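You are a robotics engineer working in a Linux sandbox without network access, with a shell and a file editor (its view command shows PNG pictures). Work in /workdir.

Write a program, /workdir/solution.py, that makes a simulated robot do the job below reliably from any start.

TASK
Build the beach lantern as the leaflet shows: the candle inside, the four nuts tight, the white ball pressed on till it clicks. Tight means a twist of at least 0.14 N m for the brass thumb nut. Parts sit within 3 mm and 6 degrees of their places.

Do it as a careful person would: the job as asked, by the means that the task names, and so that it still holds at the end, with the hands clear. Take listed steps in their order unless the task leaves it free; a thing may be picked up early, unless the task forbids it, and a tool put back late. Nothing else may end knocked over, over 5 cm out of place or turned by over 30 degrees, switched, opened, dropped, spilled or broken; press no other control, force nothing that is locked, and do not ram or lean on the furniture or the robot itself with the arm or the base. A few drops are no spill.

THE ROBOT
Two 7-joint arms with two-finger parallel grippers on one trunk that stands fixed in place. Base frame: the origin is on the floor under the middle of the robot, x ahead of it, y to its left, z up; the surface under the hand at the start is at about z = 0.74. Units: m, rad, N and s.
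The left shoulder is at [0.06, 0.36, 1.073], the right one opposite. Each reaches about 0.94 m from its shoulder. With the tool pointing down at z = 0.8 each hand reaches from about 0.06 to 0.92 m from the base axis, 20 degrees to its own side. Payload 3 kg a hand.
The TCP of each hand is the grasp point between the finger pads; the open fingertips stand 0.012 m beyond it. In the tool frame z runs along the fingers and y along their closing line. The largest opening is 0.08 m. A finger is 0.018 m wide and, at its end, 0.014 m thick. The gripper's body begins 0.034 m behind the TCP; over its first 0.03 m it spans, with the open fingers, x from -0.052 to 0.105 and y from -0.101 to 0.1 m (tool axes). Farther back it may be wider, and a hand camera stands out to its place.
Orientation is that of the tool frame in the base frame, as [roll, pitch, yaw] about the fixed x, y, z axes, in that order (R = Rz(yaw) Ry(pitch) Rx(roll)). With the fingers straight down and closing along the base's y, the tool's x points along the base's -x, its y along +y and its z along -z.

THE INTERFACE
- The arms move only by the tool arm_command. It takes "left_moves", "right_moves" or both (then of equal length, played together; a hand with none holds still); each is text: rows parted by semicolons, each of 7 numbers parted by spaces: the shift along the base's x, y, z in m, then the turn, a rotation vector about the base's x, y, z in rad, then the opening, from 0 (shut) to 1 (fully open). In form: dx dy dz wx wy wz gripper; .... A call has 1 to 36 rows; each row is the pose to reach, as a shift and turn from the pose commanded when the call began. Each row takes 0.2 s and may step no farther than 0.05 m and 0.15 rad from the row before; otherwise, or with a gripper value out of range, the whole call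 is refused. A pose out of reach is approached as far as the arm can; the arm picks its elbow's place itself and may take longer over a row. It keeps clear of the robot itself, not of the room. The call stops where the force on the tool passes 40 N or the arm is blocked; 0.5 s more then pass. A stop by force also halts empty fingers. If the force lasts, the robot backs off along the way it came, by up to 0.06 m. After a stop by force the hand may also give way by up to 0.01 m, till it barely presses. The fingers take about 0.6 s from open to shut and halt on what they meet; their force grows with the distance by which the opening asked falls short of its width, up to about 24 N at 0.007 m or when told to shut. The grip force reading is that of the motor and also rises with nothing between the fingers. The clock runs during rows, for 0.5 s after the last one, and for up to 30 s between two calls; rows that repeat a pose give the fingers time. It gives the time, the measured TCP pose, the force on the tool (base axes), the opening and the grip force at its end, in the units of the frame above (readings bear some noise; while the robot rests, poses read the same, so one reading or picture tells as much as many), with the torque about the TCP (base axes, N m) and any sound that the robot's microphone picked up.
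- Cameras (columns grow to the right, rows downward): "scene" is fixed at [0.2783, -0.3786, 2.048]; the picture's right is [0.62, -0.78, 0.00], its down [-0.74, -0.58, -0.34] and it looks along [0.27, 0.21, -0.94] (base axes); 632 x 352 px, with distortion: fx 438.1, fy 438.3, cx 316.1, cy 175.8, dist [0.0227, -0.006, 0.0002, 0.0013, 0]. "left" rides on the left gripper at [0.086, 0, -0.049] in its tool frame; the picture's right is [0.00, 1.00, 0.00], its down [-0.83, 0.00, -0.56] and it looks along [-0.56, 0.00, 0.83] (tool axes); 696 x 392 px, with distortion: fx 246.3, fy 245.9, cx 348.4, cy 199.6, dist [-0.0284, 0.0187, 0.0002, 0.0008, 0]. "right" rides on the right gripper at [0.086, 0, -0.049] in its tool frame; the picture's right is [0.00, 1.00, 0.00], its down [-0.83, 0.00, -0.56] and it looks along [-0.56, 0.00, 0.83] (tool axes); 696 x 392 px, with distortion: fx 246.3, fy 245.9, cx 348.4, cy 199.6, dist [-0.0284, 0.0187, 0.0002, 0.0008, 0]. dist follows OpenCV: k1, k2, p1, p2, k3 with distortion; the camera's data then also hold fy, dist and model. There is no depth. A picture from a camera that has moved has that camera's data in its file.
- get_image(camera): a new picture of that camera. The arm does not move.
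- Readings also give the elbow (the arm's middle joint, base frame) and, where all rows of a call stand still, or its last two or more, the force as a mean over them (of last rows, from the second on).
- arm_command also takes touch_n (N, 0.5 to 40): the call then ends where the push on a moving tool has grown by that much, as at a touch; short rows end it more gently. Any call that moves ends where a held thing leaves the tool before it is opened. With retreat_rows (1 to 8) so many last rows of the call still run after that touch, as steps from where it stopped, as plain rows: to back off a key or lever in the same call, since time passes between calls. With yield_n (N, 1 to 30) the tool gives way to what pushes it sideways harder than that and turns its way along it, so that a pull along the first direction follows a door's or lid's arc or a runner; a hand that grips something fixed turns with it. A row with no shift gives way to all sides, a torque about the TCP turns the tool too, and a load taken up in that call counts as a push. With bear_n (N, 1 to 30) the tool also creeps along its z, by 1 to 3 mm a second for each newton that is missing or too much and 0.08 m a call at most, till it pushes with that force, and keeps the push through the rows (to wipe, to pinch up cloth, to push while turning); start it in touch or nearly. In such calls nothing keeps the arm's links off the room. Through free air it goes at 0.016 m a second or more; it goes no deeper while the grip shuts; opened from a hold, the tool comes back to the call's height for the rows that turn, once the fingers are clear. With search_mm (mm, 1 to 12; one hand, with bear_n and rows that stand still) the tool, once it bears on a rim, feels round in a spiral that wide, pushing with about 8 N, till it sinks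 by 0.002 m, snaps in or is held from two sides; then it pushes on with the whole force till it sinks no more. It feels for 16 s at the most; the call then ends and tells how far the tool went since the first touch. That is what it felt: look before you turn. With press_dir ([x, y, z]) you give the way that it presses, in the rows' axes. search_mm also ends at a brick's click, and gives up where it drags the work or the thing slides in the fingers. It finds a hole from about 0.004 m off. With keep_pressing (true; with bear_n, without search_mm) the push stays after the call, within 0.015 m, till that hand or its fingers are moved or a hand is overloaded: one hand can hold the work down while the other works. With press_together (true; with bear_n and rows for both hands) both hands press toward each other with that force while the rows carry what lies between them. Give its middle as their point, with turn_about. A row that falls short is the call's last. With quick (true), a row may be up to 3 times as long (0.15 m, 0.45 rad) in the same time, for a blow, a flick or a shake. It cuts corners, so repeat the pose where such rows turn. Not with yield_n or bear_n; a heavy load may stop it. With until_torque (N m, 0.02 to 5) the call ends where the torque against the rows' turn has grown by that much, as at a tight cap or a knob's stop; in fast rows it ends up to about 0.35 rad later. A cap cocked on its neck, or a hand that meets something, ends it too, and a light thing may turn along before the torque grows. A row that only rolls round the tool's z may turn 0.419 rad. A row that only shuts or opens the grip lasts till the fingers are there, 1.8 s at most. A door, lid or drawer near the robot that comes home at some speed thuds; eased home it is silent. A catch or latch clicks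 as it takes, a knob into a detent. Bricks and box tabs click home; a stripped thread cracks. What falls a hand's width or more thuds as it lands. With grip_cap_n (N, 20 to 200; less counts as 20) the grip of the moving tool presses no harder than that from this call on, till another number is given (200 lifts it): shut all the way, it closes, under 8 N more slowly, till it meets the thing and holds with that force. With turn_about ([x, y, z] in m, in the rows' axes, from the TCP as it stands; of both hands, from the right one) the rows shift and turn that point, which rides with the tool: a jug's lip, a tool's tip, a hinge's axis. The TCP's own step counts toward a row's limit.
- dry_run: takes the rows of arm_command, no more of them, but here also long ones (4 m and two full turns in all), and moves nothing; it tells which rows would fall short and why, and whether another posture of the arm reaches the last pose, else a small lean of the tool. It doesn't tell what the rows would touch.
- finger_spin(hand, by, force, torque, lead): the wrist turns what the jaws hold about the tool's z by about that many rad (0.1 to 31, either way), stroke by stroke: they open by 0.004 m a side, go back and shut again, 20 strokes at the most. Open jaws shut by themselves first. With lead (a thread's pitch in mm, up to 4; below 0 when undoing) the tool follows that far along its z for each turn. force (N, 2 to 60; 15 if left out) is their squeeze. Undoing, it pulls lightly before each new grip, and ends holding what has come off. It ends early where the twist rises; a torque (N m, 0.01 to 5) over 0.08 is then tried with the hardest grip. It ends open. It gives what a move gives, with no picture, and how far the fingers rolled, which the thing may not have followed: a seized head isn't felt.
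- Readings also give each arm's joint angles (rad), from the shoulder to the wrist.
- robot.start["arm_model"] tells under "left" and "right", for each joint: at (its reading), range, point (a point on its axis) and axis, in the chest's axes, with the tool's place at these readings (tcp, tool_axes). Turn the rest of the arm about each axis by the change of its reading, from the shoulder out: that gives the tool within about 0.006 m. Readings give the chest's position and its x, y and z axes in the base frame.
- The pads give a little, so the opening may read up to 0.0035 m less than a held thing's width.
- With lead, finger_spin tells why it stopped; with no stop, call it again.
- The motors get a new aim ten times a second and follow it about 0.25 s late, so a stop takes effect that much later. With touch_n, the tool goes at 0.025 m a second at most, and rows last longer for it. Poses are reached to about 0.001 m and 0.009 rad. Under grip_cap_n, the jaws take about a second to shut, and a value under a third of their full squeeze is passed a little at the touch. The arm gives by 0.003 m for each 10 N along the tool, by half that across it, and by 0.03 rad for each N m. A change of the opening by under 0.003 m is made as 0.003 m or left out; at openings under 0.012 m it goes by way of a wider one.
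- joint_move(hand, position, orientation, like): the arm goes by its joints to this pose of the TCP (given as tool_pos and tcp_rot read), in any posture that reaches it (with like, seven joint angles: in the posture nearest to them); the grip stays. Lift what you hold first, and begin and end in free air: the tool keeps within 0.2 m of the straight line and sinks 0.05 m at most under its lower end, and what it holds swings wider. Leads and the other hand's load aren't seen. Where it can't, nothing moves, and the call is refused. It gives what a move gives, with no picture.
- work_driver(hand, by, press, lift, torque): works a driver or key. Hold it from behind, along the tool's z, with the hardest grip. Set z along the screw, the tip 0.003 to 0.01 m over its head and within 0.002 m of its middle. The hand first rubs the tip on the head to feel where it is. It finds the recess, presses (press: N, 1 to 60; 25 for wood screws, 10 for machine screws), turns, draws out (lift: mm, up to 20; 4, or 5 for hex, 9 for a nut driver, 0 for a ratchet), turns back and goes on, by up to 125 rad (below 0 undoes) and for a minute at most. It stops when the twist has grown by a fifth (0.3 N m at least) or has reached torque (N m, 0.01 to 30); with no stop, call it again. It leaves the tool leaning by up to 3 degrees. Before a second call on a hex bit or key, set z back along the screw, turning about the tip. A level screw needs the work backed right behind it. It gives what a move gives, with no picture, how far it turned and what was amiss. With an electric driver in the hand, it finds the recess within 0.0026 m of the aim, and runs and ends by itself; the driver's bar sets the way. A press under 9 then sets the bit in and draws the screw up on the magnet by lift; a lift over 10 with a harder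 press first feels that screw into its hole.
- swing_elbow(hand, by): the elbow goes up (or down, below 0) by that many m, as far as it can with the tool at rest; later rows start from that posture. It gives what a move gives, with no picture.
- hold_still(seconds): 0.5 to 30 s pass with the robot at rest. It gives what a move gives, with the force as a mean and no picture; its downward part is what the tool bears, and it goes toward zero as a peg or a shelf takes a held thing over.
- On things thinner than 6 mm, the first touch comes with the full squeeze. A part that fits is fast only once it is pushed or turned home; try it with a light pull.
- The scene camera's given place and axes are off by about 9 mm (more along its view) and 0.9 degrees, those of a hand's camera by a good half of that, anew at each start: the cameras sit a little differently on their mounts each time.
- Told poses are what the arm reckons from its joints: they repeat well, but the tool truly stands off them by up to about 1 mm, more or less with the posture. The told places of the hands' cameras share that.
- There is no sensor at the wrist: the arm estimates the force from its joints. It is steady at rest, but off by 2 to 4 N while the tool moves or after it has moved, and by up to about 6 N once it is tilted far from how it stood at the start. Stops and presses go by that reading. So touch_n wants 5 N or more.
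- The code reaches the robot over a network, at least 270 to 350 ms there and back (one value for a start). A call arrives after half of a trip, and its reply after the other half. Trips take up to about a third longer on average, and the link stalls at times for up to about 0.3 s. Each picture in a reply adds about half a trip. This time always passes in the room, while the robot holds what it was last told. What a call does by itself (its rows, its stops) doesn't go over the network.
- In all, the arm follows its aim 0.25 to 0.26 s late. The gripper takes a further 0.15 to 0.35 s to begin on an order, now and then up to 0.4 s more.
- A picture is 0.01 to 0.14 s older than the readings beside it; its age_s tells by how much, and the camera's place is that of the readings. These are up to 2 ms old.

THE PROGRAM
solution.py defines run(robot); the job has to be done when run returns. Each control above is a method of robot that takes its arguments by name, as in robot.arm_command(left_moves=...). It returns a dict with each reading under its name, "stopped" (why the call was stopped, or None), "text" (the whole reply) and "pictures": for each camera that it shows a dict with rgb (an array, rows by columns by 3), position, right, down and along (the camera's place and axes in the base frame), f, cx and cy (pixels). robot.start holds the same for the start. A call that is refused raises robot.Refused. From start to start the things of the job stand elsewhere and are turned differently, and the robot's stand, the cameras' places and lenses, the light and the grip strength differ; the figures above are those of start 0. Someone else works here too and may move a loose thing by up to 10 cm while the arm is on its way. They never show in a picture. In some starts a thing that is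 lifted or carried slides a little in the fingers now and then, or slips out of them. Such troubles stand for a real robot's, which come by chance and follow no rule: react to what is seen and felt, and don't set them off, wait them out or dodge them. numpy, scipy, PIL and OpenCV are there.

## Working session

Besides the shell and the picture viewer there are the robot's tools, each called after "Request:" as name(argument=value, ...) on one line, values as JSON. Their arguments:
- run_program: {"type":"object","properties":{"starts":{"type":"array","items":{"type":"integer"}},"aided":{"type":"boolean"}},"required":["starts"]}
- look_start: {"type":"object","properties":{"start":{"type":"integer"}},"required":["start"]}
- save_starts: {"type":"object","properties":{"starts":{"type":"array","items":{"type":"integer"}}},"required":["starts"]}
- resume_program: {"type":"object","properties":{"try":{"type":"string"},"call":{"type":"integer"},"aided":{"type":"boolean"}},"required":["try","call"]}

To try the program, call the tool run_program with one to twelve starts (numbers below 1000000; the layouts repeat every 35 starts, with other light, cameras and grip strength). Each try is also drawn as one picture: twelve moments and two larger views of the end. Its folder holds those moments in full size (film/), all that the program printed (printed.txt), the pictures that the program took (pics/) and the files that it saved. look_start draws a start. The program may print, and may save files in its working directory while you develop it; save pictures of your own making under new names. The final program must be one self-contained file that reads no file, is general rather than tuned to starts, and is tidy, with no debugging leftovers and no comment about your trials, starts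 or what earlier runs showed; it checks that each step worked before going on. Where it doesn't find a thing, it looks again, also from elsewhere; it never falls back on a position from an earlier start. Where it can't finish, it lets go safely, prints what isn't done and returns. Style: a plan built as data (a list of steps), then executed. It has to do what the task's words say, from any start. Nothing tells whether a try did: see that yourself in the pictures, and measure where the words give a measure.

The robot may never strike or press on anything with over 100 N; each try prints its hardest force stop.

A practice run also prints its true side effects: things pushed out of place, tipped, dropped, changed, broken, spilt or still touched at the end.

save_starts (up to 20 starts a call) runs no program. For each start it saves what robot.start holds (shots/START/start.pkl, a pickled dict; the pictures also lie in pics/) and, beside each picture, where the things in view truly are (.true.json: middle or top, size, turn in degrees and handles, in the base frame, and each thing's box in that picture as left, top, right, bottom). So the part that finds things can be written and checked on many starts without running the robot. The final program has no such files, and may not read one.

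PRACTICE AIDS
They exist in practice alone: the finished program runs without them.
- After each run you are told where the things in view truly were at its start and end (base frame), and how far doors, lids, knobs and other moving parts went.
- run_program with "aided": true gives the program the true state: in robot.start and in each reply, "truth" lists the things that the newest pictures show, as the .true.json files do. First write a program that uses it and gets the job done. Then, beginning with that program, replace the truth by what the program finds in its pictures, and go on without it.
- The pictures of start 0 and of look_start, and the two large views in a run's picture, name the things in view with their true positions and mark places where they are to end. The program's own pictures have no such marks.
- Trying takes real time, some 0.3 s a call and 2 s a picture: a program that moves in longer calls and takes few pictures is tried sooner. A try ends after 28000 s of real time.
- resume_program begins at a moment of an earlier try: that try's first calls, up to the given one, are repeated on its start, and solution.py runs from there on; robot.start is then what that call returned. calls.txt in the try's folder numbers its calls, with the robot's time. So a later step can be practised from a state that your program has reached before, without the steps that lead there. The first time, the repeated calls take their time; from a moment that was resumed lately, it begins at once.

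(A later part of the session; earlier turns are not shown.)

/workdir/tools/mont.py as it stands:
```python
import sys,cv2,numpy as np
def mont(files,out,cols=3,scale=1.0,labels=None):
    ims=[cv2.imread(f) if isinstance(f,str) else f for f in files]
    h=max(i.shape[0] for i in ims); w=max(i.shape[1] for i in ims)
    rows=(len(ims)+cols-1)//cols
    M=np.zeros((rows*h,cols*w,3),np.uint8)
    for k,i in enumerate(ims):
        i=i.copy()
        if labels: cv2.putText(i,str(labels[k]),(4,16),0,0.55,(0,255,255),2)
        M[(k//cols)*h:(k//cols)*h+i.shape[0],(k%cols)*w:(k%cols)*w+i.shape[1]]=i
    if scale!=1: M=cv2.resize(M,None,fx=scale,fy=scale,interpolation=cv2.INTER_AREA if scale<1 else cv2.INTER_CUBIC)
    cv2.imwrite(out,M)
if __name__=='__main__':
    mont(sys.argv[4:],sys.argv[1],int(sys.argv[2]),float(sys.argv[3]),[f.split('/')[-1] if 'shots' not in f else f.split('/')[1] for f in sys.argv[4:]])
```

```bash
cd /workdir; cat src/40_arm.py src/50_scene.py
```

```text
# ---------------------------------------------------------------------------------------------
# The arms
# ---------------------------------------------------------------------------------------------

class Trouble(Exception):
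    """Something did not go as it should; the step may be tried again."""


class Arm:
    """One arm, with what is known of its tool and its camera."""

    def __init__(self, robot, name):
        self.robot, self.name = robot, name
        self.side = 1 if name == "left" else -1
        self.shoulder = np.array([0.06, 0.36 * self.side, 1.073])
        self.home = stance((0.38, 0.38 * self.side, 1.05))
        self.mount_error = np.eye(4)
        self.wood = unit(np.array([1.0, 0.62, 0.27]))
        self.bias = np.eye(4)
        self.opening = FULL_OPENING
        self.held = None
        self.note(robot.start)
        self.tool = self.reading

    def note(self, reply):
        self.reply = reply
        self.reading = pose(reply[self.name + "_tool_pos"],
                            Rotation.from_euler("xyz", reply[self.name + "_tcp_rot"]).as_matrix())
        self.gap = reply[self.name + "_finger_gap"]
        self.force = np.array(reply[self.name + "_contact_force"])

    def look(self):
        """Takes a picture; its camera data also tell best where the tool stands."""
        view = View(self.robot.get_image(camera=self.name)["pictures"][self.name], self)
        self.tool = view.tool
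        self.bias = inverse(self.reading) @ view.tool
        return view

    def azimuth(self, tool):
        return np.arctan2(*(tool[:3, 3] - self.shoulder)[1::-1])

    def wrist_turn(self, tool):
        """How far the wrist is turned from the middle of its range."""
        yaw = np.arctan2(-tool[0, 1], tool[1, 1])
        return wrapped(yaw - self.azimuth(tool) + self.side * QUARTER / 2)

    def stretch(self, tool):
        """Distance from the shoulder to the wrist."""
        axis = tool[:3, 2]
        flange = tool[:3, 3] - 0.207 * axis - self.shoulder
        return np.linalg.norm(flange - 0.088 * unit(flange - axis * (flange @ axis)))

    def strain(self, tool):
        """How awkward a pose is, and the way up from it; infinite where the arm can't take it."""
        stretch = max(self.stretch(tool), self.stretch(shifted(tool, (0.99 - tool[2, 3]) * UP)))
        wrist = abs(self.wrist_turn(tool))
        lean = tool[:2, 2]
        outward = lean @ heading(self.azimuth(tool))[:2]
        if stretch > 0.71 or wrist > 2.65 or np.linalg.norm(lean) - outward > 0.32 or self.side * tool[1, 3] < -0.16:
            return np.inf
        return 15 * max(0, stretch - 0.65) + 0.12 * max(0, wrist - 0.8) ** 2 + 2.5 * np.linalg.norm(lean)

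    def line(self, start, goal, step):
        """Poses from start to goal, no farther apart than step; the wrist keeps to its range."""
        yaws = [self.wrist_turn(p) + self.azimuth(p) - self.side * QUARTER / 2 for p in (start, goal)]
        lean, last_lean = (turn(-yaw * UP) @ p[:3, :3] for yaw, p in zip(yaws, (start, goal)))
        swing, shift = turn_vector(last_lean @ lean.T), goal[:3, 3] - start[:3, 3]
        angle = np.hypot(yaws[1] - yaws[0], np.linalg.norm(swing))
        count = max(1, int(np.ceil(max(np.linalg.norm(shift) / step, angle / 0.13))))
        return [pose(start[:3, 3] + k * shift,
                     turn((yaws[0] + k * (yaws[1] - yaws[0])) * UP) @ turn(k * swing) @ lean)
                for k in np.arange(1, count + 1) / count]

    def play(self, poses, **options):
        """Runs one call through the poses and tells whether it was stopped."""
        rows = [(*(p[:3, 3] - self.tool[:3, 3]), *turn_vector(p[:3, :3] @ self.tool[:3, :3].T),
                 self.opening / FULL_OPENING) for p in poses]
        text = "; ".join(" ".join(f"{value:.5f}" for value in row) for row in rows)
        self.note(self.robot.arm_command(**{self.name + "_moves": text}, **options))
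        stopped = bool(self.reply["stopped"])
        self.tool = self.reading @ self.bias if stopped or "bear_n" in options else poses[-1]
        return stopped

    def follow(self, poses, **options):
        """Runs through any number of poses and tells whether it was stopped."""
        while poses:
            turned_by = np.cumsum([np.linalg.norm(turn_vector(b[:3, :3] @ a[:3, :3].T))
                                   for a, b in zip([self.tool] + poses, poses[:36])])
            count = int((turned_by < 3).sum())
            if self.play(poses[:count], **options):
                return True
            poses = poses[count:]
        return False

    def go(self, *goals, step=0.04, first=()):
        """Moves through free air along straight lines, resting at each goal."""
        poses = list(first)
        for goal in goals:
            poses += self.line(poses[-1] if poses else self.tool, goal, step) + [goal]
        if self.follow(poses):
            raise Trouble(f"the {self.name} hand was stopped on its way")
        if np.linalg.norm((self.reading @ self.bias - self.tool)[:3, 3]) > 0.006:
            self.tool = self.reading @ self.bias
            raise Trouble(f"the {self.name} hand fell short")

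    def aim(self, place):
        """The tool pose that brings the held part into a place.

        The wrist can't make very small turns, so then the part's underside alone is aimed.
        """
        tool = place @ inverse(self.held.place)
        if np.linalg.norm(turn_vector(tool[:3, :3] @ self.tool[:3, :3].T)) < 0.012:
            return pose(place[:3, 3] - self.tool[:3, :3] @ self.held.place[:3, 3], self.tool[:3, :3])
        return tool

    def holds(self):
        """Whether the fingers still have what they took."""
        return self.held is not None and abs(self.gap - self.held.kind.width) < min(0.005, 0.6 * self.held.kind.width)

    def feel(self, goal, step=0.004, force=6):
        """Moves gently to the goal and tells whether it touched something on the way."""
        return self.follow(self.line(self.tool, goal, step) + [goal], touch_n=force)

    def set_fingers(self, opening):
        self.opening = opening
        self.play([self.tool])


# ---------------------------------------------------------------------------------------------
# What stands where, and how much room that leaves
# ---------------------------------------------------------------------------------------------

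class Clutter:
    """Bodies, each a solid with its pose, made ready for clearance checks."""

    def __init__(self, bodies):
        self.bodies = [(solid, inverse(place)) for solid, place in bodies]
        wires = [carry(place, solid.wire) for solid, place in bodies]
        self.boxes = np.array([(wire.min(axis=0), wire.max(axis=0)) for wire in wires])
        self.points = np.vstack(wires)

    def room(self, other, frame, most=0.03):
        """The gap between these bodies and the others, which are placed at the frame."""
        return min(self.gap_to(carry(frame, other.points), most),
                   other.gap_to(carry(inverse(frame), self.points), most))

    def gap_to(self, points, most):
        points = points[((points > self.boxes.min(axis=(0, 1)) - most) & (points < self.boxes.max(axis=(0, 1)) + most)).all(axis=1)]
        if len(points):
            near = ((self.boxes[:, 0] - most < points.max(axis=0)) & (self.boxes[:, 1] + most > points.min(axis=0))).all(axis=1)
            for k in np.flatnonzero(near):
                solid, into = self.bodies[k]
                most = min(most, solid.distance(carry(into, points)).min())
        return most


def fixed_together(solids):
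    return [(solid, np.eye(4)) for solid in solids]


class Scene:
    """The lantern so far, base first, and the loose parts and the fixtures, as last seen."""

    def __init__(self):
        self.lantern, self.loose, self.fixtures = [], [], []
        self.bounds = None
        self.failed = []        # tool poses from which a part could not be taken

    def furnish(self, views):
        """Finds the table's edges, the leaflet and the walls."""
        front, right, left = table_bounds(views)
        leaflet = find_leaflet(views)
        back = leaflet[0, 3] + 0.2
        self.bounds = (front, back - 0.01), (right, left)
        self.fixtures = Part(LEAFLET, leaflet).bodies() + fixed_together(
            [box((front, back), (right - 0.1, right - 0.005), (TABLE, 1.3)),
             box((back, back + 0.1), (right, left), (TABLE, 1.3))])
        strip = find_strip(views, leaflet)
        if strip is not None:
            self.fixtures += Part(STRIP, strip).bodies()

    def add_racks(self):
        """Takes the racks to lie under the rows of posts and panes."""
        for kind, half_width, overhang, height in ((POST, 0.018, 0.03, 0.01), (PANE, 0.057, 0.03, 0.02)):
            row = np.array([part.place[:2, 3] for part in self.of_kind(kind)])
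            if len(row) > 1:
                along = np.linalg.svd(row - row.mean(axis=0))[2][0]
                self.fixtures.append((slab(np.ptp(row @ along) / 2 + overhang, half_width, 0, height),
                                      upright(*row.mean(axis=0), TABLE, np.arctan2(along[1], along[0]))))

    def identify(self, views, held=()):
        """Finds the lantern and the loose parts afresh; each hides its place from those after it."""
        if self.lantern:
            self.find_lantern(views)
        self.loose = []
        bodies = self.fixtures[:1] + [body for part in self.lantern for body in part.bodies()]
        for kind in (BASE, FRAME, POST, PANE, HOOD, CANDLE, CUP, NUT, BALL):
            missing = kind.count - sum(part.kind is kind for part in [*self.lantern, *held])
            for place in find(views, kind, missing, self.bounds, bodies) if missing else []:
                self.loose.append(Part(kind, place))
                if kind is not FRAME:
                    bodies = bodies + self.loose[-1].bodies()

    def find_lantern(self, views):
        """Looks for the lantern where it was, and else wherever its uppermost blue plate shows."""
        def attempt(change):
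            parts = [Part(part.kind, change @ part.place) for part in self.lantern]
            near = sorted(views, key=lambda view: apart(view.camera, parts[0].place))[:4]
            correction, fit = refine_together(near, [part for part in parts if part.kind is not PANE], parts[0].place,
                                              (0.006, 0.006, 0.08), (8, 5, 3, 2, 1.5), parts)
            return fit.share, correction @ change

        share, change = attempt(np.eye(4))
        if share < 0.6:
            plate = [part for part in self.lantern if part.kind.tint == "blue"][-1]
            options = candidates(views, replace(plate.kind, rest=plate.place[2, 3] - TABLE), self.bounds)[:3]
            share, change = max([(share, change)] + [attempt(way @ inverse(level(plate.place))) for _, place in options
                                                     for way in ways_round(plate.kind, place)], key=lambda pair: pair[0])
        if share < 0.45:
            raise Trouble("the lantern is not to be seen")
        self.move_lantern(change)

    def begin_lantern(self, base):
        self.loose.remove(base)
        base.place = upright(*base.place[:2, 3], TABLE, yaw_of(base.place))
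        self.lantern = [base] + [Part(ROD, base.place @ upright(*rod, 0)) for rod in RODS]

    def move_lantern(self, change):
        for part in self.lantern:
            part.place = change @ part.place

    @property
    def origin(self):
        """The frame in which the seats are given."""
        return self.lantern[0].place

    def of_kind(self, kind):
        return [part for part in self.loose if part.kind is kind]

    def top(self):
        """The height of the tallest part."""
        return max([TABLE + ROD_TOP] + [part.place[2, 3] + part.kind.shape.height for part in self.lantern])

    def bodies(self, without=None):
        return self.fixtures + [body for part in self.lantern + self.loose if part is not without for body in part.bodies()]

    def misgiving(self, tool):
        """How often a part could not be taken from about this pose."""
        return sum(apart(tool, other) < 0.015 and np.abs(tool - other).max() < 0.4 for other in self.failed)
```

```bash
cd /workdir; cat src/55_planning.py src/60_steps.py src/90_run.py
```

```text
# ---------------------------------------------------------------------------------------------
# Choosing grips, places and ways
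# ---------------------------------------------------------------------------------------------

HAND_BODY = Clutter(fixed_together(HAND))


class Judge:
    """Rates tool poses for taking or leaving one part: lower is better, infinite won't do."""

    def __init__(self, scene, part):
        self.clutter = Clutter(scene.bodies(without=part))
        self.fingers = Clutter(fixed_together(finger_solids(part.kind.opening)))
        self.known = {}

    def rate(self, arm, tool):
        key = (arm, (tool.round(4) + 0.0).tobytes())
            self.known[key] = arm.strain(tool)
            if self.known[key] < np.inf:
                self.known[key] += self.crowding(tool)

    def crowding(self, tool):
        room = min(self.clutter.room(HAND_BODY, tool), carry(tool, HAND_BODY.points)[:, 2].min() - TABLE)
        if room < 0.004:
            return np.inf
        finger_room = self.clutter.room(self.fingers, shifted(tool, 0.003 * UP), 0.012)
        return np.inf if finger_room < 0.002 else 20 * max(0, 0.02 - room) + 40 * (0.012 - finger_room)


@dataclass
class Transfer:
    """Which arm takes which part by which grip, and the pose in which it leaves it."""

    cost: float
    arm: Arm
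    part: Part
    grip: np.ndarray
    goal: np.ndarray


def best_transfer(scene, arms, parts, goals, straight=False):
    """The easiest way to bring one of the parts into one of the poses, or None."""
    best = Transfer(np.inf, None, None, None, None)
    for part in parts:
        judge = Judge(scene, part)
        grips = [grip for grip in part.kind.grips if not straight or grip[2, 2] < -0.999]
        takes = [(arm.strain(level(part.place) @ grip), arm, grip) for arm in arms for grip in grips]
        for strain, arm, grip in sorted(takes, key=lambda take: take[0]):
            if strain >= best.cost:
                break
            tool = level(part.place) @ grip
            cost = judge.rate(arm, tool) + 10 * np.linalg.norm(grip[:2, 3]) + scene.misgiving(tool)
            for goal in goals if cost < best.cost else []:
                total = cost + judge.rate(arm, goal @ grip) + 0.1 * abs(arm.wrist_turn(goal @ grip) - arm.wrist_turn(tool))
                if total < best.cost:
                    best = Transfer(total, arm, part, grip, goal)
    return best if best.arm else None


def free_spots(scene, part, site=None):
    """Near places on the table with room all round for a small part, best first."""
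    (front, _), (right, left) = scene.bounds
    points = grid(TABLE, (max(front + 0.08, 0.38), 0.74), (right + 0.16, left - 0.1), 0.02).reshape(-1, 3)
    reach = np.linalg.norm(part.kind.shape.wire[:, :2], axis=1).max()
    bodies = scene.bodies(without=part) + ([] if site is None else Part(BASE, site).bodies())
    others = np.vstack([carry(place, solid.wire) for solid, place in bodies])
    tall = others[:, 2] > TABLE + 0.04
    room, hand_room = (cKDTree(some[:, :2]).query(points[:, :2])[0] for some in (others, others[tall]))
    cost = (np.linalg.norm(points - part.place[:3, 3], axis=1)
            + 8 * np.maximum(0, 0.05 + reach - room) + 4 * np.maximum(0, 0.12 - hand_room))
    return [pose(points[k]) for k in np.argsort(cost) if room[k] > max(reach + 0.025, 0.065)]


def building_sites(scene, base):
    """Poses for the base, best first, each with the small parts that are in the way there."""
    small = [part for part in scene.loose if part.kind.turns == 0]
    heavy = Clutter(scene.fixtures + [body for part in scene.loose if part not in [base, *small] for body in part.bodies()])
    plate = BASE.shape.solids[0]
    footprint = Clutter(fixed_together([plate]))
    radii = np.array([part.kind.shape.wire[:, 0].max() for part in small])
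    centres = np.array([part.place[:3, 3] for part in small]) + 0.01 * UP
    front = scene.bounds[0][0]
    here = level(base.place)
    places = [here] + [upright(*point, yaw) for point in grid(TABLE, (0.44, 0.64), (-0.1, 0.06), 0.01).reshape(-1, 3)
                       for yaw in yaw_of(here) + np.arange(-3, 3) * QUARTER / 6]
    sites = []
    for place in places:
        rods = carry(place, square(0.047, 0))
        reach = np.hypot(rods[:, 0] - 0.06, np.abs(rods[:, 1]) + 0.36).max()
        if reach < 0.75 and np.abs(rods[:, 1]).max() < 0.15 and rods[:, 0].min() > front + 0.05:
            room = heavy.room(footprint, place, 0.06)
            gaps = plate.distance(carry(inverse(place), centres)) - radii
            if room > (0.012 if place is not here else -np.inf):
                cost = (10 * max(0, reach - 0.7) + 20 * (0.06 - room) + 0.3 * (place is not here)
                        + 3 * np.linalg.norm(place[:2, 3] - (0.52, -0.02))
                        + np.interp(gaps, (0.03, 0.06), (0.7, 0)).sum())
                sites.append((cost, place, [part for part, gap in zip(small, gaps) if gap < 0.03]))
    return [site[1:] for site in sorted(sites, key=lambda site: site[0])]


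def clear_way(scene, arm, goal, floor):
    """Waypoints up, across and down to the goal, with all that the hand holds above the floor."""
    held = arm.held.bodies() if arm.held else []
    hand = Clutter(fixed_together(HAND + finger_solids(arm.opening)) + held)
    clutter = Clutter(scene.bodies())
    ends = arm.tool, goal
    hang = max(end[2, 3] - carry(end, hand.points)[:, 2].min() for end in ends)
    lowest = max(floor + hang, min(end[2, 3] for end in ends))
    for margin in (0.02, 0.008):
        for height in np.arange(lowest, 1.12, 0.02):
            first, last = (shifted(end, max(0, height - end[2, 3]) * UP) for end in ends)
            needed = min(margin, *(0.8 * clutter.room(hand, end) for end in (first, last)))
            for back in (0, 0.08, 0.16) if needed > min(margin, 0.009) - 1e-6 else ():
                turning = [shifted(end, -back * heading(arm.azimuth(end))) for end in (first, last)]
                way = [first] + turning * (back > 0) + [last]
                poses = [p for a, b in zip(way, way[1:]) for p in arm.line(a, b, 0.02)]
                if all(clutter.room(hand, p) >= needed for p in poses):
                    return way + [goal]
    raise Trouble(f"there is no clear way for the {arm.name} hand")


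# ---------------------------------------------------------------------------------------------
# The steps
# ---------------------------------------------------------------------------------------------

LOOKOUTS = {"left": ((0.38, 0.05), (0.68, 0.05), (0.68, 0.2), (0.68, 0.35), (0.38, 0.3)),
            "right": ((0.38, -0.17), (0.68, -0.17), (0.72, -0.38), (0.38, -0.38))}
CALIBRATION = ((0, 0, 0), (-1.4, 0, 0), (0, 0.3, 0.06), (1.4, 0, 0), (0, -0.4, 0.03))   # yaw, tilt, set back
HOVER = 0.06
NUDGES = ((0, 0), (0, 0), (0.001, 0), (-0.001, 0), (0, 0.0008), (0, -0.0008))            # along the tool's x and y


@dataclass
class Seat:
    """Where a part belongs."""

    kind: Kind
    place: np.ndarray           # in the base's frame
    entry: float                # height of its underside where it first meets the lantern
    guides: tuple               # the kind of part that it has to meet, and how many of the nearest
    straight: bool = False      # whether the fingers have to point straight down
    sight: float = 0.028        # how far above the entry it lets the camera see the guides

    @property
    def depth(self):
        return self.entry - self.place[2, 3]


class Builder:
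    """The robot at work on the lantern."""

    def __init__(self, robot):
        self.robot = robot
        self.arms = [Arm(robot, "left"), Arm(robot, "right")]
        self.scene = Scene()

    # Getting about

    def steer(self, arm, goal, floor=None):
        if self.scene.fixtures:
            arm.go(*clear_way(self.scene, arm, goal, floor or self.scene.top() + 0.02))
        else:
            arm.go(goal)

    def park(self, but=None):
        for arm in self.arms:
            if arm is not but and apart(arm.tool, arm.home) > 0.01:
                self.steer(arm, arm.home)

    def travel(self, arm, goal, floor=None):
        self.park(but=arm)
        self.steer(arm, goal, floor)

    def rise(self, arm):
        """Goes straight up, gently at first, till the hand and its load are above all parts."""
        hang = arm.held.kind.shape.height + 0.012 if arm.held else 0.015
        lift = self.scene.top() + 0.02 + hang - arm.tool[2, 3]
        if lift > 0.002:
            gentle = arm.line(arm.tool, shifted(arm.tool, min(lift, 0.03) * UP), 0.01)
            arm.go(*arm.line(gentle[-1], shifted(arm.tool, lift * UP), 0.03)[-1:], first=gentle)

    # Looking

    def tour(self, arm, stances):
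        """Takes a picture from each of the stances, which are above everything."""
        if not arm.held:
            arm.opening = FULL_OPENING
        views = []
        for tool in stances:
            self.travel(arm, tool)
            views.append(arm.look())
        return views

    def overview(self):
        return [view for arm in self.arms
                for view in self.tour(arm, [stance((x, y, 1.05)) for x, y in LOOKOUTS[arm.name]])]

    def survey(self):
        """Calibrates the hand cameras on the blue plates, and finds the fixtures and the parts."""
        views = self.overview()
        for arm in self.arms:
            arm.wood = unit(np.median([view.wood for view in views if view.arm is arm], axis=0))
        plates = [(kind, candidates(views, kind, ((0.3, 1.0), (-0.6, 0.36)))[0][1]) for kind in (BASE, FRAME)]
        for arm in reversed(self.arms):
            x, y = plates[0][1][:2, 3]
            centre = pose((x, arm.side * max(arm.side * y, -0.13), 0.93))
            azimuth = arm.azimuth(centre)
            beyond = max(0, np.linalg.norm((centre[:3, 3] - arm.shoulder)[:2]) - 0.7)
            views += self.tour(arm, [stance(centre[:3, 3] - heading(azimuth) * (beyond + back), azimuth + yaw, tilt)
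                                     for yaw, tilt, back in CALIBRATION])
        if calibrate(views, plates).share < 0.7:
            raise Trouble("the pictures don't agree with each other")
        self.scene.furnish(views)
        self.scene.identify(views)
        self.scene.add_racks()

    def look_again(self):
        """Frees the hands and finds everything anew."""
        for arm in self.arms:
            if not arm.holds():
                arm.held = None
            self.rise(arm)
        if self.scene.fixtures:
            self.scene.identify(self.overview(), [arm.held for arm in self.arms if arm.held])

    def confirm(self, views, part):
        """Corrects a standing part's place from close by."""
        place, fit = refine(views, part.kind, part.place, (0.004, 0.004, *part.kind.play), (8, 5, 3, 2, 1.5),
                            self.scene.bodies(without=part))
        if fit.shares[-1] < 0.4:
            raise Trouble(f"the {part.kind.name} is not where it was")
        part.place = place

    def check_hold(self, arm):
        """Measures how the part sits in the fingers; gives the picture."""
        if not arm.holds():
            raise Trouble(f"the {arm.held.kind.name} is not in the fingers")
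        view = arm.look()
        arm.held.place, _ = refine_held(view, arm.held.kind, arm.held.place)
        return view

    def sight_seat(self, view, seat):
        """Corrects the lantern's place from a picture, and gives the seat's by its guides."""
        scene, held = self.scene, view.arm.held
        around = scene.lantern + [Part(held.kind, view.tool @ held.place)]
        change, fit = refine_together([view], [part for part in scene.lantern if part.kind is not PANE], scene.origin,
                                      (0.003, 0.003, 0.02), (6, 4, 3, 2, 1.5), around)
        if fit.share < 0.4:
            raise Trouble("the lantern is not where it was")
        scene.move_lantern(change)
        place = scene.origin @ seat.place
        kind, count = seat.guides
        guides = sorted((part for part in scene.lantern if part.kind is kind), key=lambda part: apart(part.place, place))
        change, _ = refine_together([view], guides[:count], place, (0.001, 0.001, 0.01 if count > 1 else FIXED),
                                    (3, 2, 1.5), around)
        return change @ place

    # Handling

    def pick(self, transfer):
        arm, part = transfer.arm, transfer.part
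        arm.opening = part.kind.opening
        self.travel(arm, shifted(level(part.place) @ transfer.grip, HOVER * UP))
        views = []
        for height in (0.02, 0):
            views.append(arm.look())
            self.confirm(views, part)
            tool = level(part.place) @ transfer.grip
            if arm.feel(shifted(tool, height * UP)):
                self.scene.failed.append(tool)
                raise Trouble(f"the hand met something on its way to the {part.kind.name}")
        arm.set_fingers(0)
        self.scene.loose.remove(part)
        arm.held = Part(part.kind, inverse(transfer.grip))
        if not arm.holds():
            self.scene.failed.append(tool)
            self.let_go(arm)
            raise Trouble(f"the fingers missed the {part.kind.name}")

    def let_go(self, arm):
        arm.set_fingers(arm.held.kind.opening)
        arm.held = None

    def move(self, part, spots):
        """Stands a part in one of the spots on the table."""
        transfer = best_transfer(self.scene, self.arms, [part], [way for spot in spots for way in ways_round(part.kind, spot)])
        if transfer is None:
            raise Trouble(f"the {part.kind.name} can't be reached")
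        arm, tool = transfer.arm, transfer.goal @ transfer.grip
        self.pick(transfer)
        self.travel(arm, shifted(tool, 0.025 * UP), TABLE + 0.025)
        arm.feel(shifted(tool, -0.004 * UP), step=0.002)
        self.let_go(arm)
        part.place = transfer.goal
        self.scene.loose.append(part)
        self.rise(arm)
        self.confirm([arm.look()], part)

    def place_base(self):
        """Brings the base to where both hands reach all of it."""
        scene = self.scene
        base = self.loose(BASE)[0]
        site, in_the_way = building_sites(scene, base)[0]
        for part in in_the_way:
            self.move(part, free_spots(scene, part, site)[:3])
        if apart(site, base.place) > 0.001:
            self.move(base, [site])
        scene.begin_lantern(base)

    def loose(self, kind):
        parts = self.scene.of_kind(kind)
        if not parts:
            raise Trouble(f"no {kind.name} is to be seen")
        return parts

    def fetch(self, seat):
        """Picks up a part for the seat, unless a hand has one; gives the arm and the part's way round."""
        scene = self.scene
        place = scene.origin @ seat.place
        goals = ways_round(seat.kind, place)
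        for arm in self.arms:
            if arm.held:
                judge = Judge(scene, arm.held)
                return arm, inverse(place) @ min(goals, key=lambda goal: judge.rate(arm, goal @ inverse(arm.held.place)))
        parts = self.loose(seat.kind)
        transfer = best_transfer(scene, self.arms, parts, goals, seat.straight)
        if transfer is None:
            self.move(parts[0], free_spots(scene, parts[0])[:3])
            transfer = best_transfer(scene, self.arms, parts, goals, seat.straight)
        if transfer is None:
            raise Trouble(f"no grip on the {seat.kind.name} suits its place")
        self.pick(transfer)
        self.rise(transfer.arm)
        return transfer.arm, inverse(place) @ transfer.goal

    def line_up(self, arm, seat, way, nudge=(0, 0)):
        """Brings the held part to just above its entry; gives the tool pose that would seat it."""
        place = self.scene.origin @ seat.place
        seated = place @ way @ inverse(arm.held.place)
        self.travel(arm, shifted(seated, (self.scene.top() + seat.sight + 0.002 - place[2, 3]) * UP))
        for height in (seat.sight, 0.006):
            place = self.sight_seat(self.check_hold(arm), seat)
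            seated = arm.aim(place @ way) @ pose((*nudge, 0))
            if arm.feel(shifted(seated, (seat.depth + height) * UP)):
                raise Trouble(f"the {seat.kind.name} met something above its place")
        arm.look()
        return arm.aim(place @ way) @ pose((*nudge, 0))

    def insert(self, seat):
        arm, way = self.fetch(seat)
        for nudge in NUDGES:
            seated = self.line_up(arm, seat, way, nudge)
            if not arm.feel(shifted(seated, (seat.depth - 0.006) * UP), step=0.0015):
                arm.feel(shifted(seated, -0.006 * UP), step=0.003, force=10)
            if arm.tool[2, 3] - seated[2, 3] < 0.0018:
                return self.leave(arm, seat)
            arm.go(shifted(arm.tool, (seated[2, 3] + seat.depth + 0.02 - arm.tool[2, 3]) * UP), step=0.008)
        raise Trouble(f"the {seat.kind.name} won't go in")

    def leave(self, arm, seat):
        self.let_go(arm)
        self.scene.lantern.append(Part(seat.kind, self.scene.origin @ seat.place))
        self.rise(arm)
        arm.look()

    def screw_on(self, seat):
        arm, way = self.fetch(seat)
        seated = self.line_up(arm, seat, way)
        arm.feel(seated, step=0.0015)
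        arm.look()
        for _ in range(3):
            arm.note(self.robot.finger_spin(hand=arm.name, by=31, lead=0.8, torque=0.2))
            arm.tool = arm.reading @ arm.bias
            arm.look()
        self.leave(arm, seat)

    def press_on(self, seat):
        arm, way = self.fetch(seat)
        seated = self.line_up(arm, seat, way)
        arm.feel(shifted(seated, -0.006 * UP), step=0.0015)
        arm.look()
        arm.feel(shifted(seated, -0.015 * UP), step=0.0015, force=28)
        arm.look()
        self.leave(arm, seat)


# ---------------------------------------------------------------------------------------------
# The plan, in the leaflet's order
# ---------------------------------------------------------------------------------------------

PLAN = [
    ("look over the table", Builder.survey),
    ("bring the base within reach", Builder.place_base),
    ("set the cup into the base", Builder.insert, Seat(CUP, pose(0.017 * UP), BASE_TOP, (BASE, 1))),
    ("stand the candle in the cup", Builder.insert, Seat(CANDLE, pose(0.0185 * UP), 0.035, (CUP, 1))),
    *[(f"slide post {k + 1} over its rod", Builder.insert,
       Seat(POST, upright(*RODS[k], 0.016, (k + 2) * QUARTER), ROD_TOP, (ROD, 1))) for k in range(4)],
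    *[(f"slide pane {k + 1} into its grooves", Builder.insert,
       Seat(PANE, upright(0, 0, BASE_TOP, k * QUARTER) @ upright(0, 0.047, 0), 0.12, (POST, 2))) for k in range(4)],
    ("lay the top frame on", Builder.insert, Seat(FRAME, pose(0.12 * UP), ROD_TOP, (ROD, 4), sight=0.07)),
    *[(f"screw nut {k + 1} tight", Builder.screw_on,
       Seat(NUT, upright(*RODS[k], 0.13), ROD_TOP, (ROD, 1), straight=True, sight=0.018)) for k in (0, 2, 1, 3)],
    ("set the hood into the frame", Builder.insert, Seat(HOOD, pose(0.123 * UP), 0.13, (FRAME, 1))),
    ("press the ball on", Builder.press_on, Seat(BALL, pose(0.1686 * UP), 0.179, (HOOD, 1), straight=True)),
    ("take the hands away", Builder.park),
]
TRIES = 4


def run(robot):
    builder = Builder(robot)
    for name, action, *arguments in PLAN:
        for attempt in range(TRIES):
            try:
                if attempt:
                    builder.look_again()
                action(builder, *arguments)
                break
            except Trouble as trouble:
                print(f"Could not {name}: {trouble}.")
        else:
            return
```

```bash
cd /workdir; cat dev/95_dev.py tools/build.py tools/lg.sh tools/show.py tools/sub.py tools/det3.py; ls; ls tools
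```

```text
# ---- dev harness ----
import pickle, base64, zlib, time, traceback
np.set_printoptions(precision=4, suppress=True, linewidth=200)
KINDS = {k.name: k for k in (BASE, ROD, CUP, CANDLE, POST, PANE, FRAME, NUT, HOOD, BALL, LEAFLET)}
RESUME = None
STOP_AFTER = None
DEV = dict(calls=0, t=0.0, fits=[], states={})

def log(*a):
    with open("log.txt", "a") as f:
        print("[%d %.0f]" % (DEV["calls"], DEV["t"]), *a, file=f)

class Counted:
    def __init__(s, robot): s.robot = robot; s.start = robot.start; s.Refused = robot.Refused
    def __getattr__(s, name):
        def call(**k):
            r = getattr(s.robot, name)(**k); DEV["calls"] += 1; DEV["t"] = r.get("t", DEV["t"])
            if name == "get_image":
                for p in r["pictures"].values(): p["call"] = DEV["calls"]
            else:
                h = k.get("hand") or ("left" if "left_moves" in k else "right")
                opts = {a: b for a, b in k.items() if not a.endswith("_moves")}
                extra = {a: b for a, b in r.items() if not a.startswith(("left", "right", "chest", "stopped")) and a not in ("t", "text", "pictures", "truth")}
                DEV.setdefault("trace", []).append((DEV["calls"], h, name, r[h + "_tool_pos"], r[h + "_tcp_rot"], r[h + "_elbow"], r[h + "_joint angles"], r[h + "_contact_force"], r[h + "_finger_gap"]))
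                for key in [key for key in extra if key.startswith(("hardest", "stops so far"))]:
                    if DEV.get(key) == extra[key]: del extra[key]
                    else: DEV[key] = extra[key]
                if set(opts) - {"touch_n"} or r.get("stopped") or extra:
                    why = r.get("stopped") or ""
                    log(h[0].upper(), "" if name == "arm_command" else name, opts if opts != {"touch_n": 6} else "", mm(r[h + "_tool_pos"]), "F", mm(r[h + "_contact_force"], 1),
                        "gap", r[h + "_finger_gap"], "TOUCH" if "as much as was asked" in why else why, extra or "")
            if "truth" in r: DEV["truth"] = r["truth"]
            return r
        return call

_view_init = View.__init__
def _vi(self, picture, arm):
    _view_init(self, picture, arm); self.call = picture.get("call")
View.__init__ = _vi

def mm(v, k=1e3): return ",".join("%g" % (round(x * k, 1) + 0.0) for x in v)
def six(m): return mm(m[:3, 3]) + " " + mm(np.degrees(turn_vector(m[:3, :3])), 1)
def vinfo(v): return (v.call, v.arm.name, v.gap, v.arm.mount_error, v.arm.wood)
_refine, _refine_held = refine, refine_held
def refine(views, kind, place, spreads, windows=(5, 3, 2, 1.5), bodies=()):
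    out, fit = _refine(views, kind, place, spreads, windows, bodies)
    if len(views) < 4 and DEV.get("on"):
        DEV["fits"].append(("stand", [vinfo(v) for v in views], kind.name, place, out))
        log("f%d" % (len(DEV["fits"]) - 1), kind.name, mm(out[:3, 3]), "y%.1f" % np.degrees(yaw_of(out)), "d%.1f" % (1e3 * apart(place, out)), "sh %.2f" % fit.shares[-1], fit.count)
    return out, fit
def refine_held(view, kind, place):
    out, fit = _refine_held(view, kind, place)
    DEV["fits"].append(("held", [vinfo(view)], kind.name, view.tool @ place, view.tool @ out))
    log("f%d" % (len(DEV["fits"]) - 1), "held", kind.name, "d", six(out @ inverse(place)), "sh %.2f" % fit.share, fit.count, "gap", view.gap)
    return out, fit
_together = refine_together
def refine_together(views, parts, about, spreads, windows, around):
    change, fit = _together(views, parts, about, spreads, windows, around)
    DEV["fits"].append(("group", [vinfo(v) for v in views], [(p.kind.name, change @ p.place) for p in parts], [(p.kind.name, p.place) for p in around if p not in parts], None))
    w = change @ about
    log("f%d" % (len(DEV["fits"]) - 1), "lantern" if spreads[0] > 0.002 else "guide", mm(w[:2, 3]), "y%.1f" % np.degrees(yaw_of(w)), "d", mm((w - about)[:2, 3]), "sh %.2f" % fit.share, fit.count)
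    return change, fit
_identify = Scene.identify
def _id(self, views, held=()):
    on = DEV.get("on"); DEV["on"] = False
    _identify(self, views, held); DEV["on"] = on
    DEV.setdefault("surveys", []).append([vinfo(v) for v in views])
    log("FOUND", " ".join("%s:%.0f,%.0f" % (p.kind.name[-4:], *p.place[:2, 3] * 1e3) for p in self.loose))
Scene.identify = _id
_line_up = Builder.line_up
def _lu(self, *a):
    s = _line_up(self, *a); DEV["seated"] = s; log("seated", mm(s[:3, 3]), "left to go", mm((s[:3, 3] - a[0].tool[:3, 3])[:2]), "rot", mm(np.degrees(turn_vector(s[:3, :3] @ a[0].tool[:3, :3].T)), 1), a[3] if len(a) > 3 and any(a[3]) else ""); return s
Builder.line_up = _lu

def dump_state(b):
    sc = b.scene
    P = lambda p: {**vars(p), "kind": p.kind.name}
    return dict(arms=[{k: v for k, v in vars(a).items() if k not in ("robot", "reply", "held")} for a in b.arms],
                loose=[P(p) for p in sc.loose], lantern=[P(p) for p in sc.lantern],
                fixtures=[(s.corners, p) for s, p in sc.fixtures],
                rest={k: v for k, v in vars(sc).items() if k not in ("loose", "lantern", "fixtures")})
def load_state(b, d):
    sc = b.scene
    P = lambda p: Part(**{**p, "kind": KINDS[p["kind"]]})
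    for a, v in zip(b.arms, d["arms"]): vars(a).update(v)
    sc.loose = [P(p) for p in d["loose"]]; sc.lantern = [P(p) for p in d["lantern"]]
    sc.fixtures = [(Solid(c), p) for c, p in d["fixtures"]]; vars(sc).update(d["rest"])

def _wrap(k, name, action):
    def step(b, *args):
        log("STEP", k, name)
        try:
            action(b, *args)
            DEV["states"][k + 1] = (DEV["calls"], dump_state(b))
        except Exception as e:
            log("RAISED", repr(e) if isinstance(e, Trouble) else traceback.format_exc()); raise
        finally:
            DEV["on"] = True
            pickle.dump(DEV, open("dev.pkl", "wb"))
    return step
PLAN = [(name, _wrap(k, name, action), *rest) for k, (name, action, *rest) in enumerate(PLAN)]

_run = run
def run(robot):
    global PLAN
    PLAN = PLAN[:STOP_AFTER]
    if RESUME:
        k, calls, state = pickle.loads(zlib.decompress(base64.b64decode(RESUME)))
        DEV["calls"] = calls; DEV["on"] = True; PLAN = PLAN[k:]
        init = Builder.__init__
        def resumed(self, robot):
            init(self, robot); load_state(self, state)
        Builder.__init__ = resumed
    try:
        _run(Counted(robot))
    except Trouble as e:
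        print("TROUBLE", e)
    log("END")
"""build.py [final] [stop=N] [from=RUNDIR:STEP] [extra=file]"""
import sys,glob,pickle,base64,zlib
o=dict((a.split('=',1)+[1])[:2] for a in sys.argv[1:])
s=''.join(open(f).read() for f in sorted(glob.glob('/workdir/src/*.py')))
if 'final' not in o:
    d=open('/workdir/dev/95_dev.py').read()
    if 'stop' in o: d=d.replace('STOP_AFTER = None','STOP_AFTER = '+o['stop'])
    if 'from' in o:
        r,k=o['from'].split(':'); calls,state=pickle.load(open(f'/workdir/runs/{r}/dev.pkl','rb'))['states'][int(k)]
        d=d.replace('RESUME = None','RESUME = %r'%base64.b64encode(zlib.compress(pickle.dumps((int(k),calls,state)))))
        print('resume',r,'call',calls)
    if 'extra' in o: s+=open(o['extra']).read()
    s+=d
open('/workdir/solution.py','w').write(s); compile(s,'solution.py','exec')
#!/bin/bash
# lg.sh RUN [tail lines] [grep]
sed 's/arm_command//; s/{.touch_n.: 6}//; s/stop: None//; s/ {}//; s/stop: stopped in row \([0-9]*\) ([a-z]* hand): the force on the tool changed by as much as was asked/TOUCH \1/; s/  */ /g; s/\[ /[/g; s/-0\. /0 /g; s/\b0\. /0 /g' /workdir/runs/$1/log.txt | grep -E "${3:-.}" | tail -${2:-20} | cut -c1-${W:-220}
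"""show.py RUN fit [fit ...]   overlays; 'cNNN' shows a whole picture"""
exec(open('/workdir/tools/data.py').read())
KINDS={k.name:k for k in (BASE,ROD,CUP,CANDLE,POST,PANE,FRAME,NUT,HOOD,BALL)}
def dev(run): return pickle.load(open(f'/workdir/runs/{run}/dev.pkl','rb'))
def getview(run,info):
    call,name,gap,me,wood=info; a=FakeArm(name); a.gap=gap; a.mount_error=me; a.wood=wood
    v=from_png(picfile(run,call),a); v.call=call; return v
def picfile(run,call):
    calls=[int(l.split()[0]) for l in open(f'/workdir/runs/{run}/calls.txt') if 'get_image' in l]
    files=sorted((f for f in glob.glob(f'/workdir/runs/{run}/pics/*t.png') if '/000_' not in f),key=lambda f:int(f.split('/')[-1].split('_')[0]))
    return files[calls.index(call)-len(calls)]
def dots(v,P,size=440):
    c=np.round((P.min(0)+P.max(0))/2); half=int(np.ptp(P,axis=0).max()/2+14); scale=size/(2*half+1)
    im=cv2.resize(cv2.getRectSubPix(np.clip(bgr(v)*1.2,0,255).astype('u1'),(2*half+1,2*half+1),tuple(c.astype(float))),(size,size),interpolation=cv2.INTER_CUBIC)
    for p in P: cv2.circle(im,tuple((((p-c+half+0.5)*scale-0.5)*4).round().astype(int)),4,(255,0,255),-1,cv2.LINE_AA,2)
    return rot(im)
def tile(v,K,pl,size=440):
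    s=Sighting(v,K.shape,lambda x:inverse(v.camera)@pl); P=s.predict(None)
    c=np.round((P.min(0)+P.max(0))/2); half=int(np.ptp(P,axis=0).max()/2+12)
    return cv2.resize(overlay(v,[(K.shape,pl)],half,size/(2*half+1),centre=c),(size,size))
if __name__=='__main__':
    ims=[];L=[]
    for a in sys.argv[1:]:
        if '_' in a: run=a; D=dev(run); continue
        if a[0]=='c': ims.append(rot(cv2.imread(picfile(run,int(a[1:])))))
        elif D['fits'][int(a)][0]=='group':
            how,infos,parts,around,_=D['fits'][int(a)]; v=getview(run,infos[-1]); P=[Part(KINDS[n],p) for n,p in parts]; A=P+[Part(KINDS[n],p) for n,p in around]
            px=np.vstack([Sighting(v,q.kind.shape,lambda x:inverse(v.camera)@q.place,[b for o in A if o is not q and o.kind is not BASE for b in o.bodies()]).predict(None) for q in P])
            ims.append(dots(v,px))
        else:
            how,infos,kind,p0,p1=D['fits'][int(a)]; ims.append(tile(getview(run,infos[-1]),KINDS[kind],p1))
        L.append(run[-2:]+':'+a)
    mont(ims,'/workdir/view/a.png',2 if any(i.shape[1]>500 for i in ims) else 3,1.0,L)
def sub(p,*pairs):
    p=p if p.startswith('/') else '/workdir/src/'+p; s=open(p).read()
    for a,b in zip(pairs[::2],pairs[1::2]):
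        assert a in s,(p,a); s=s.replace(a,b,1)
    open(p,'w').write(s)
def between(p,start,end,new):
    p=p if p.startswith('/') else '/workdir/src/'+p; s=open(p).read(); a=s.index(start); b=s.index(end,a+1) if end else len(s)
    open(p,'w').write(s[:a]+new+s[b:])
"""det3.py [RUN ...]: identify() on the first survey of dev runs, against the truth"""
exec(open('/workdir/tools/show.py').read().split("if __name__")[0])
NAMES={BASE:'lantern base',FRAME:'top frame',POST:'grooved post',PANE:'sea-glass pane',HOOD:'copper hood',CANDLE:'cream votive candle',CUP:'brass candle cup',NUT:'brass thumb nut',BALL:'ball'}
def truth_of(s):
    T={}
    for f in glob.glob(f'/workdir/shots/{s%35}/pics/*.true.json'):
        for t in json.load(open(f))['things']: T[(t['name'],tuple(t['centre']))]=t
    return list(T.values())
def views_of(run):
    if '_' not in run:
        s=int(run); V,arms,truth=load(s,False); sv=[v for v in V if v.tag=='survey']
        for a in arms.values(): a.wood=unit(np.median([v.wood for v in sv if v.arm is a],axis=0))
        calibrate(V,[(K,candidates(sv,K,((0.3,1.0),(-0.6,0.36)))[0][1]) for K in(BASE,FRAME)]); return s,V,truth
    s=int(run.split('start')[1]); return s,[getview(run,i) for i in dev(run)['surveys'][0]],truth_of(s)
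def job(run):
    s,V,truth=views_of(run); t0=time.time()
    sc=Scene(); sc.furnish(V); sc.identify(V); sc.add_racks(); out=[]
    for K,n in NAMES.items():
        T=[tp(truth,n,k) for k in range(sum(t['name']==n for t in truth))]; P=[p.place for p in sc.of_kind(K)]; E=[];Y=[]
        for t in T:
            if not P: break
            p=min(P,key=lambda p:apart(t,p)); c=carry(p,[0,0,K.shape.height/2])
            E.append(np.linalg.norm(c[:2]-t[:2,3])*1e3 if K is not NUT else np.linalg.norm(p[:3,3]-t[:3,3])*1e3)
            if K.turns: Y.append(abs(np.degrees(wrapped(yaw_of(p)-yaw_of(t),2*np.pi/(1 if K is POST else K.turns)))))
        e,y=max(E or [0]),max(Y or [0])
        if K is NUT:
            e=max(min(np.linalg.norm(p.middle-t['centre']) for p in sc.of_kind(K)) for t in truth if t['name']==n)*1e3
            out+=['tilt %.0f at %s'%(np.degrees(np.arccos(p.place[2,2])),p.middle) for p in sc.of_kind(K) if not p.stands]
        if len(P)!=K.count or e>2.5 or y>4: out.append('%s%s %.1f%s'%(K.name[-5:],'' if len(P)==K.count else ' ONLY %d'%len(P),e,' y%d'%y if Y else ''))
    pickle.dump(dict(bounds=sc.bounds,fixtures=[(so.corners,p) for so,p in sc.fixtures],parts=[(p.kind.name,p.place) for p in sc.loose]),open(f'/workdir/tools/scenes/{s%35}.pkl','wb'))
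    return '%s %s %s %.0fs'%(run,'|'.join(out),'ball %s leaf %s fx %d'%([p.place[:2,3] for p in sc.of_kind(BALL)],sc.fixtures[0][1][:2,3],len(sc.fixtures)),time.time()-t0)
if __name__=='__main__':
    import multiprocessing as mp
    for r in mp.Pool(2).imap(job,sys.argv[1:] or [str(s) for s in SETS]+['011_start3','011_start16']): print(r,flush=True)
dev
exp
pics
runs
shots
solution.py
src
start0
tools
view
E.pkl
E2.pkl
ba.py
ba2.py
build.py
cal1.py
cal2.py
col.py
col2.py
crop.py
data.py
dbg.py
det0.py
det1.py
det2.py
det3.py
dims.py
edges.py
gam.py
geo.py
leaf.py
lg.sh
mont.py
mos.py
peek.py
plan.py
scenes
show.py
st.py
sub.py
summ.py
v1.py
```

```bash
cd /workdir; ls runs; ls runs/011_start30 runs/011_start30/film; cat tools/data.py; cat tools/plan.py | head -60; ls view exp
```

```text
002_start1
004_start0
005_start0
006_start0
007_start0
007_start1
007_start11
007_start21
007_start3
007_start9
008_start10
008_start13
008_start16
008_start19
008_start22
008_start25
008_start27
008_start29
008_start30
008_start32
008_start4
008_start7
009_start16
009_start21
009_start30
009_start4
010_start16
010_start3
010_start30
010_start4
011_start16
011_start3
011_start30
011_start4
012_start30
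013_start30
014_start30
015_start12
015_start14
015_start15
015_start17
015_start18
015_start2
015_start5
015_start6
015_start8
016_start20
016_start23
016_start24
016_start26
016_start28
016_start29
016_start31
016_start33
016_start34
runs/011_start30:
calls.txt
dev.pkl
film
film.png
log.txt
pics
printed.txt
solution.py

runs/011_start30/film:
00_0s.png
01_35s.png
02_96s.png
03_137s.png
04_202s.png
05_282s.png
06_403s.png
07_569s.png
08_922s.png
09_1118s.png
10_1370s.png
11_1552s.png
import pickle,sys,glob,time,os
sys.path.insert(0,'/workdir/tools')
exec(''.join(open(f).read() for f in sorted(glob.glob('/workdir/src/*.py'))))
from mont import mont
np.set_printoptions(precision=3,suppress=True,linewidth=200)
SETS={s:'007' for s in (0,1,3,9,11,21)}; SETS.update({s:'008' for s in (4,7,10,13,16,19,22,25,27,30,32)})
class FakeArm:
    def __init__(s,name): s.name=name; s.gap=0.08; s.mount_error=np.eye(4); s.held=None; s.wood=unit(np.array([1.0,0.62,0.27]))
def load(s,cal=True):
    log,truth=pickle.load(open(f'/workdir/runs/{SETS[s]}_start{s}/log.pkl','rb'))
    arms={h:FakeArm(h) for h in('left','right')}; V=[]
    for tag,h,c,r in log:
        if tag not in('survey','cal'): continue
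        arms[h].gap=r[h+'_finger_gap']; v=View(c,arms[h]); v.tag=tag; v.h=h; v.r=r; V.append(v)
    if cal:
        E=pickle.load(open('/workdir/tools/E2.pkl','rb'))
        for h in arms: arms[h].mount_error=twist(E[s,h])
    return V,arms,truth
def tp(truth,n,k=0):
    t=[t for t in truth if t['name']==n][k]; return upright(*t['centre'][:2],t['foot_top_z'][0],np.radians(t['yaw']))
def bgr(v): return v.rgb.astype(np.uint8)[:,:,::-1].copy()
def rot(im): return cv2.rotate(im,cv2.ROTATE_180)
import json
def from_png(f,arm):
    c=json.load(open(f.replace('.png','.json'))); c['rgb']=cv2.imread(f)[:,:,::-1].copy(); return View(c,arm)
def overlay(v,items,half=45,scale=6,gain=1.2,centre=None,blockers=()):
    """items: (shape, world pose)"""
    P=[]
    for sh,pl in items:
        s=Sighting(v,sh,lambda x:inverse(v.camera)@pl,blockers); P.append(s.predict(None))
    P=np.vstack(P)
    c=np.round((P.min(0)+P.max(0))/2) if centre is None else np.array(centre,float)
    if half is None: half=int(np.ptp(P,axis=0).max()/2+8); scale=480/(2*half+1)
    im=cv2.getRectSubPix(np.clip(bgr(v)*gain,0,255).astype('u1'),(2*half+1,2*half+1),tuple(c.astype(float)))
    im=cv2.resize(im,None,fx=scale,fy=scale,interpolation=cv2.INTER_CUBIC)
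    for p in P: cv2.circle(im,tuple((((p-c+half+0.5)*scale-0.5)*4).round().astype(int)),4,(255,0,255),-1,cv2.LINE_AA,2)
    return rot(im)
exec(open('/workdir/tools/data.py').read())
KINDS={k.name:k for k in (BASE,CUP,CANDLE,POST,PANE,FRAME,NUT,HOOD,BALL)}
class R: start={f'{h}_{k}':v for h in('left','right') for k,v in (('tool_pos',[0.38,0.38 if h=='left' else -0.38,1.05]),('tcp_rot',[np.pi,0,np.pi]),('finger_gap',0.08),('contact_force',[0,0,0]))}
def scene(s):
    d=pickle.load(open(f'/workdir/tools/scenes/{s}.pkl','rb')); sc=Scene(); sc.bounds=d['bounds']; sc.fixtures=[(Solid(c),p) for c,p in d['fixtures']]
    P=[Part(KINDS[n],p) for n,p in d['parts']]; sc.base=P[0]; sc.loose=P[1:]; return sc
SEATS=[(CUP,pose((0,0,.017)),False),(CANDLE,pose((0,0,.0185)),False)]+[(POST,upright(*RODS[k],.016,np.pi+k*QUARTER),False) for k in range(4)]+[(PANE,upright(*0.047*heading(k*QUARTER)[:2],.02,(k+1)*QUARTER),False) for k in range(4)]+[(FRAME,pose((0,0,.12)),False)]+[(NUT,pose((*r,.13)),True) for r in RODS]+[(HOOD,pose((0,0,.123)),False),(BALL,pose((0,0,.1686)),True)]
def job(s):
    t0=time.time(); sc=scene(s); arms=[Arm(R,'left'),Arm(R,'right')]; out=[]
    sites=building_sites(sc); place,way=sites[0]
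    out.append('site %.2f,%.2f|%d from %.2f,%.2f way %s %.0fs'%(*place[:2,3],np.degrees(yaw_of(place)),*sc.base.place[:2,3],[p.kind.name for p in way],time.time()-t0))
    def do(t,floor=TABLE+0.16):
        a=t.arm; a.opening=t.part.kind.opening
        try:
            w=clear_way(sc,a,shifted(level(t.part.place)@t.grip,0.06*UP),TABLE+0.16); a.tool=level(t.part.place)@t.grip
            a.held=t.part; t.part.place=inverse(t.grip); w2=clear_way(sc,a,shifted(t.goal@t.grip,0.02*UP),floor); r='' if len(w)+len(w2)==6 else '~'
        except Trouble: r='NOWAY'
        a.held=None; a.tool=t.goal@t.grip; t.part.place=t.goal; return '%s%.1f%s'%(a.name[0],t.cost,r)
    for p in way:
        g=Part(BASE,place); sc.loose.append(g)
        t=best_transfer(sc,arms,[p],[w for sp in free_spots(sc,p)[:3] for w in ways_round(p.kind,sp)]); out.append('clear '+(do(t) if t else 'NONE')); sc.loose.remove(g)
    if apart(place,sc.base.place)>1e-6:
        t=best_transfer(sc,arms,[sc.base],ways_round(BASE,place)); out.append('base '+(do(t,TABLE+0.02) if t else 'NONE'))
    for K,seat,st in SEATS:
        if not sc.of_kind(K): continue
        goals=ways_round(K,sc.base.place@seat); t=best_transfer(sc,arms,sc.of_kind(K),goals,st); tag=K.name[-4:]
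        if t is None:
            p=sc.of_kind(K)[0]; t=best_transfer(sc,arms,[p],[w for sp in free_spots(sc,p)[:3] for w in ways_round(K,sp)])
            tag+=' STAGE '+(do(t) if t else 'NONE %s'%p.place[:2,3]); t=best_transfer(sc,arms,sc.of_kind(K),goals,st)
        if t is None: out.append(tag+' NONE'); sc.loose.remove(sc.of_kind(K)[0]); sc.built.append(Part(K,seat)); continue
        out.append(tag+' '+do(t)); sc.loose.remove(t.part); sc.built.append(Part(K,seat))
    return '%d %s %.0fs'%(s,'|'.join(out),time.time()-t0)
if __name__=='__main__':
    import multiprocessing as mp
    for r in mp.Pool(2).imap(job,[int(a) for a in sys.argv[1:]] or list(SETS)): print(r)
exp:
e1.py
e2.py
e3.py
e4.py
e5.py
elbow.py
lib0.py
nut.py

view:
a.png
b.png
leaf.png
m1.png
```

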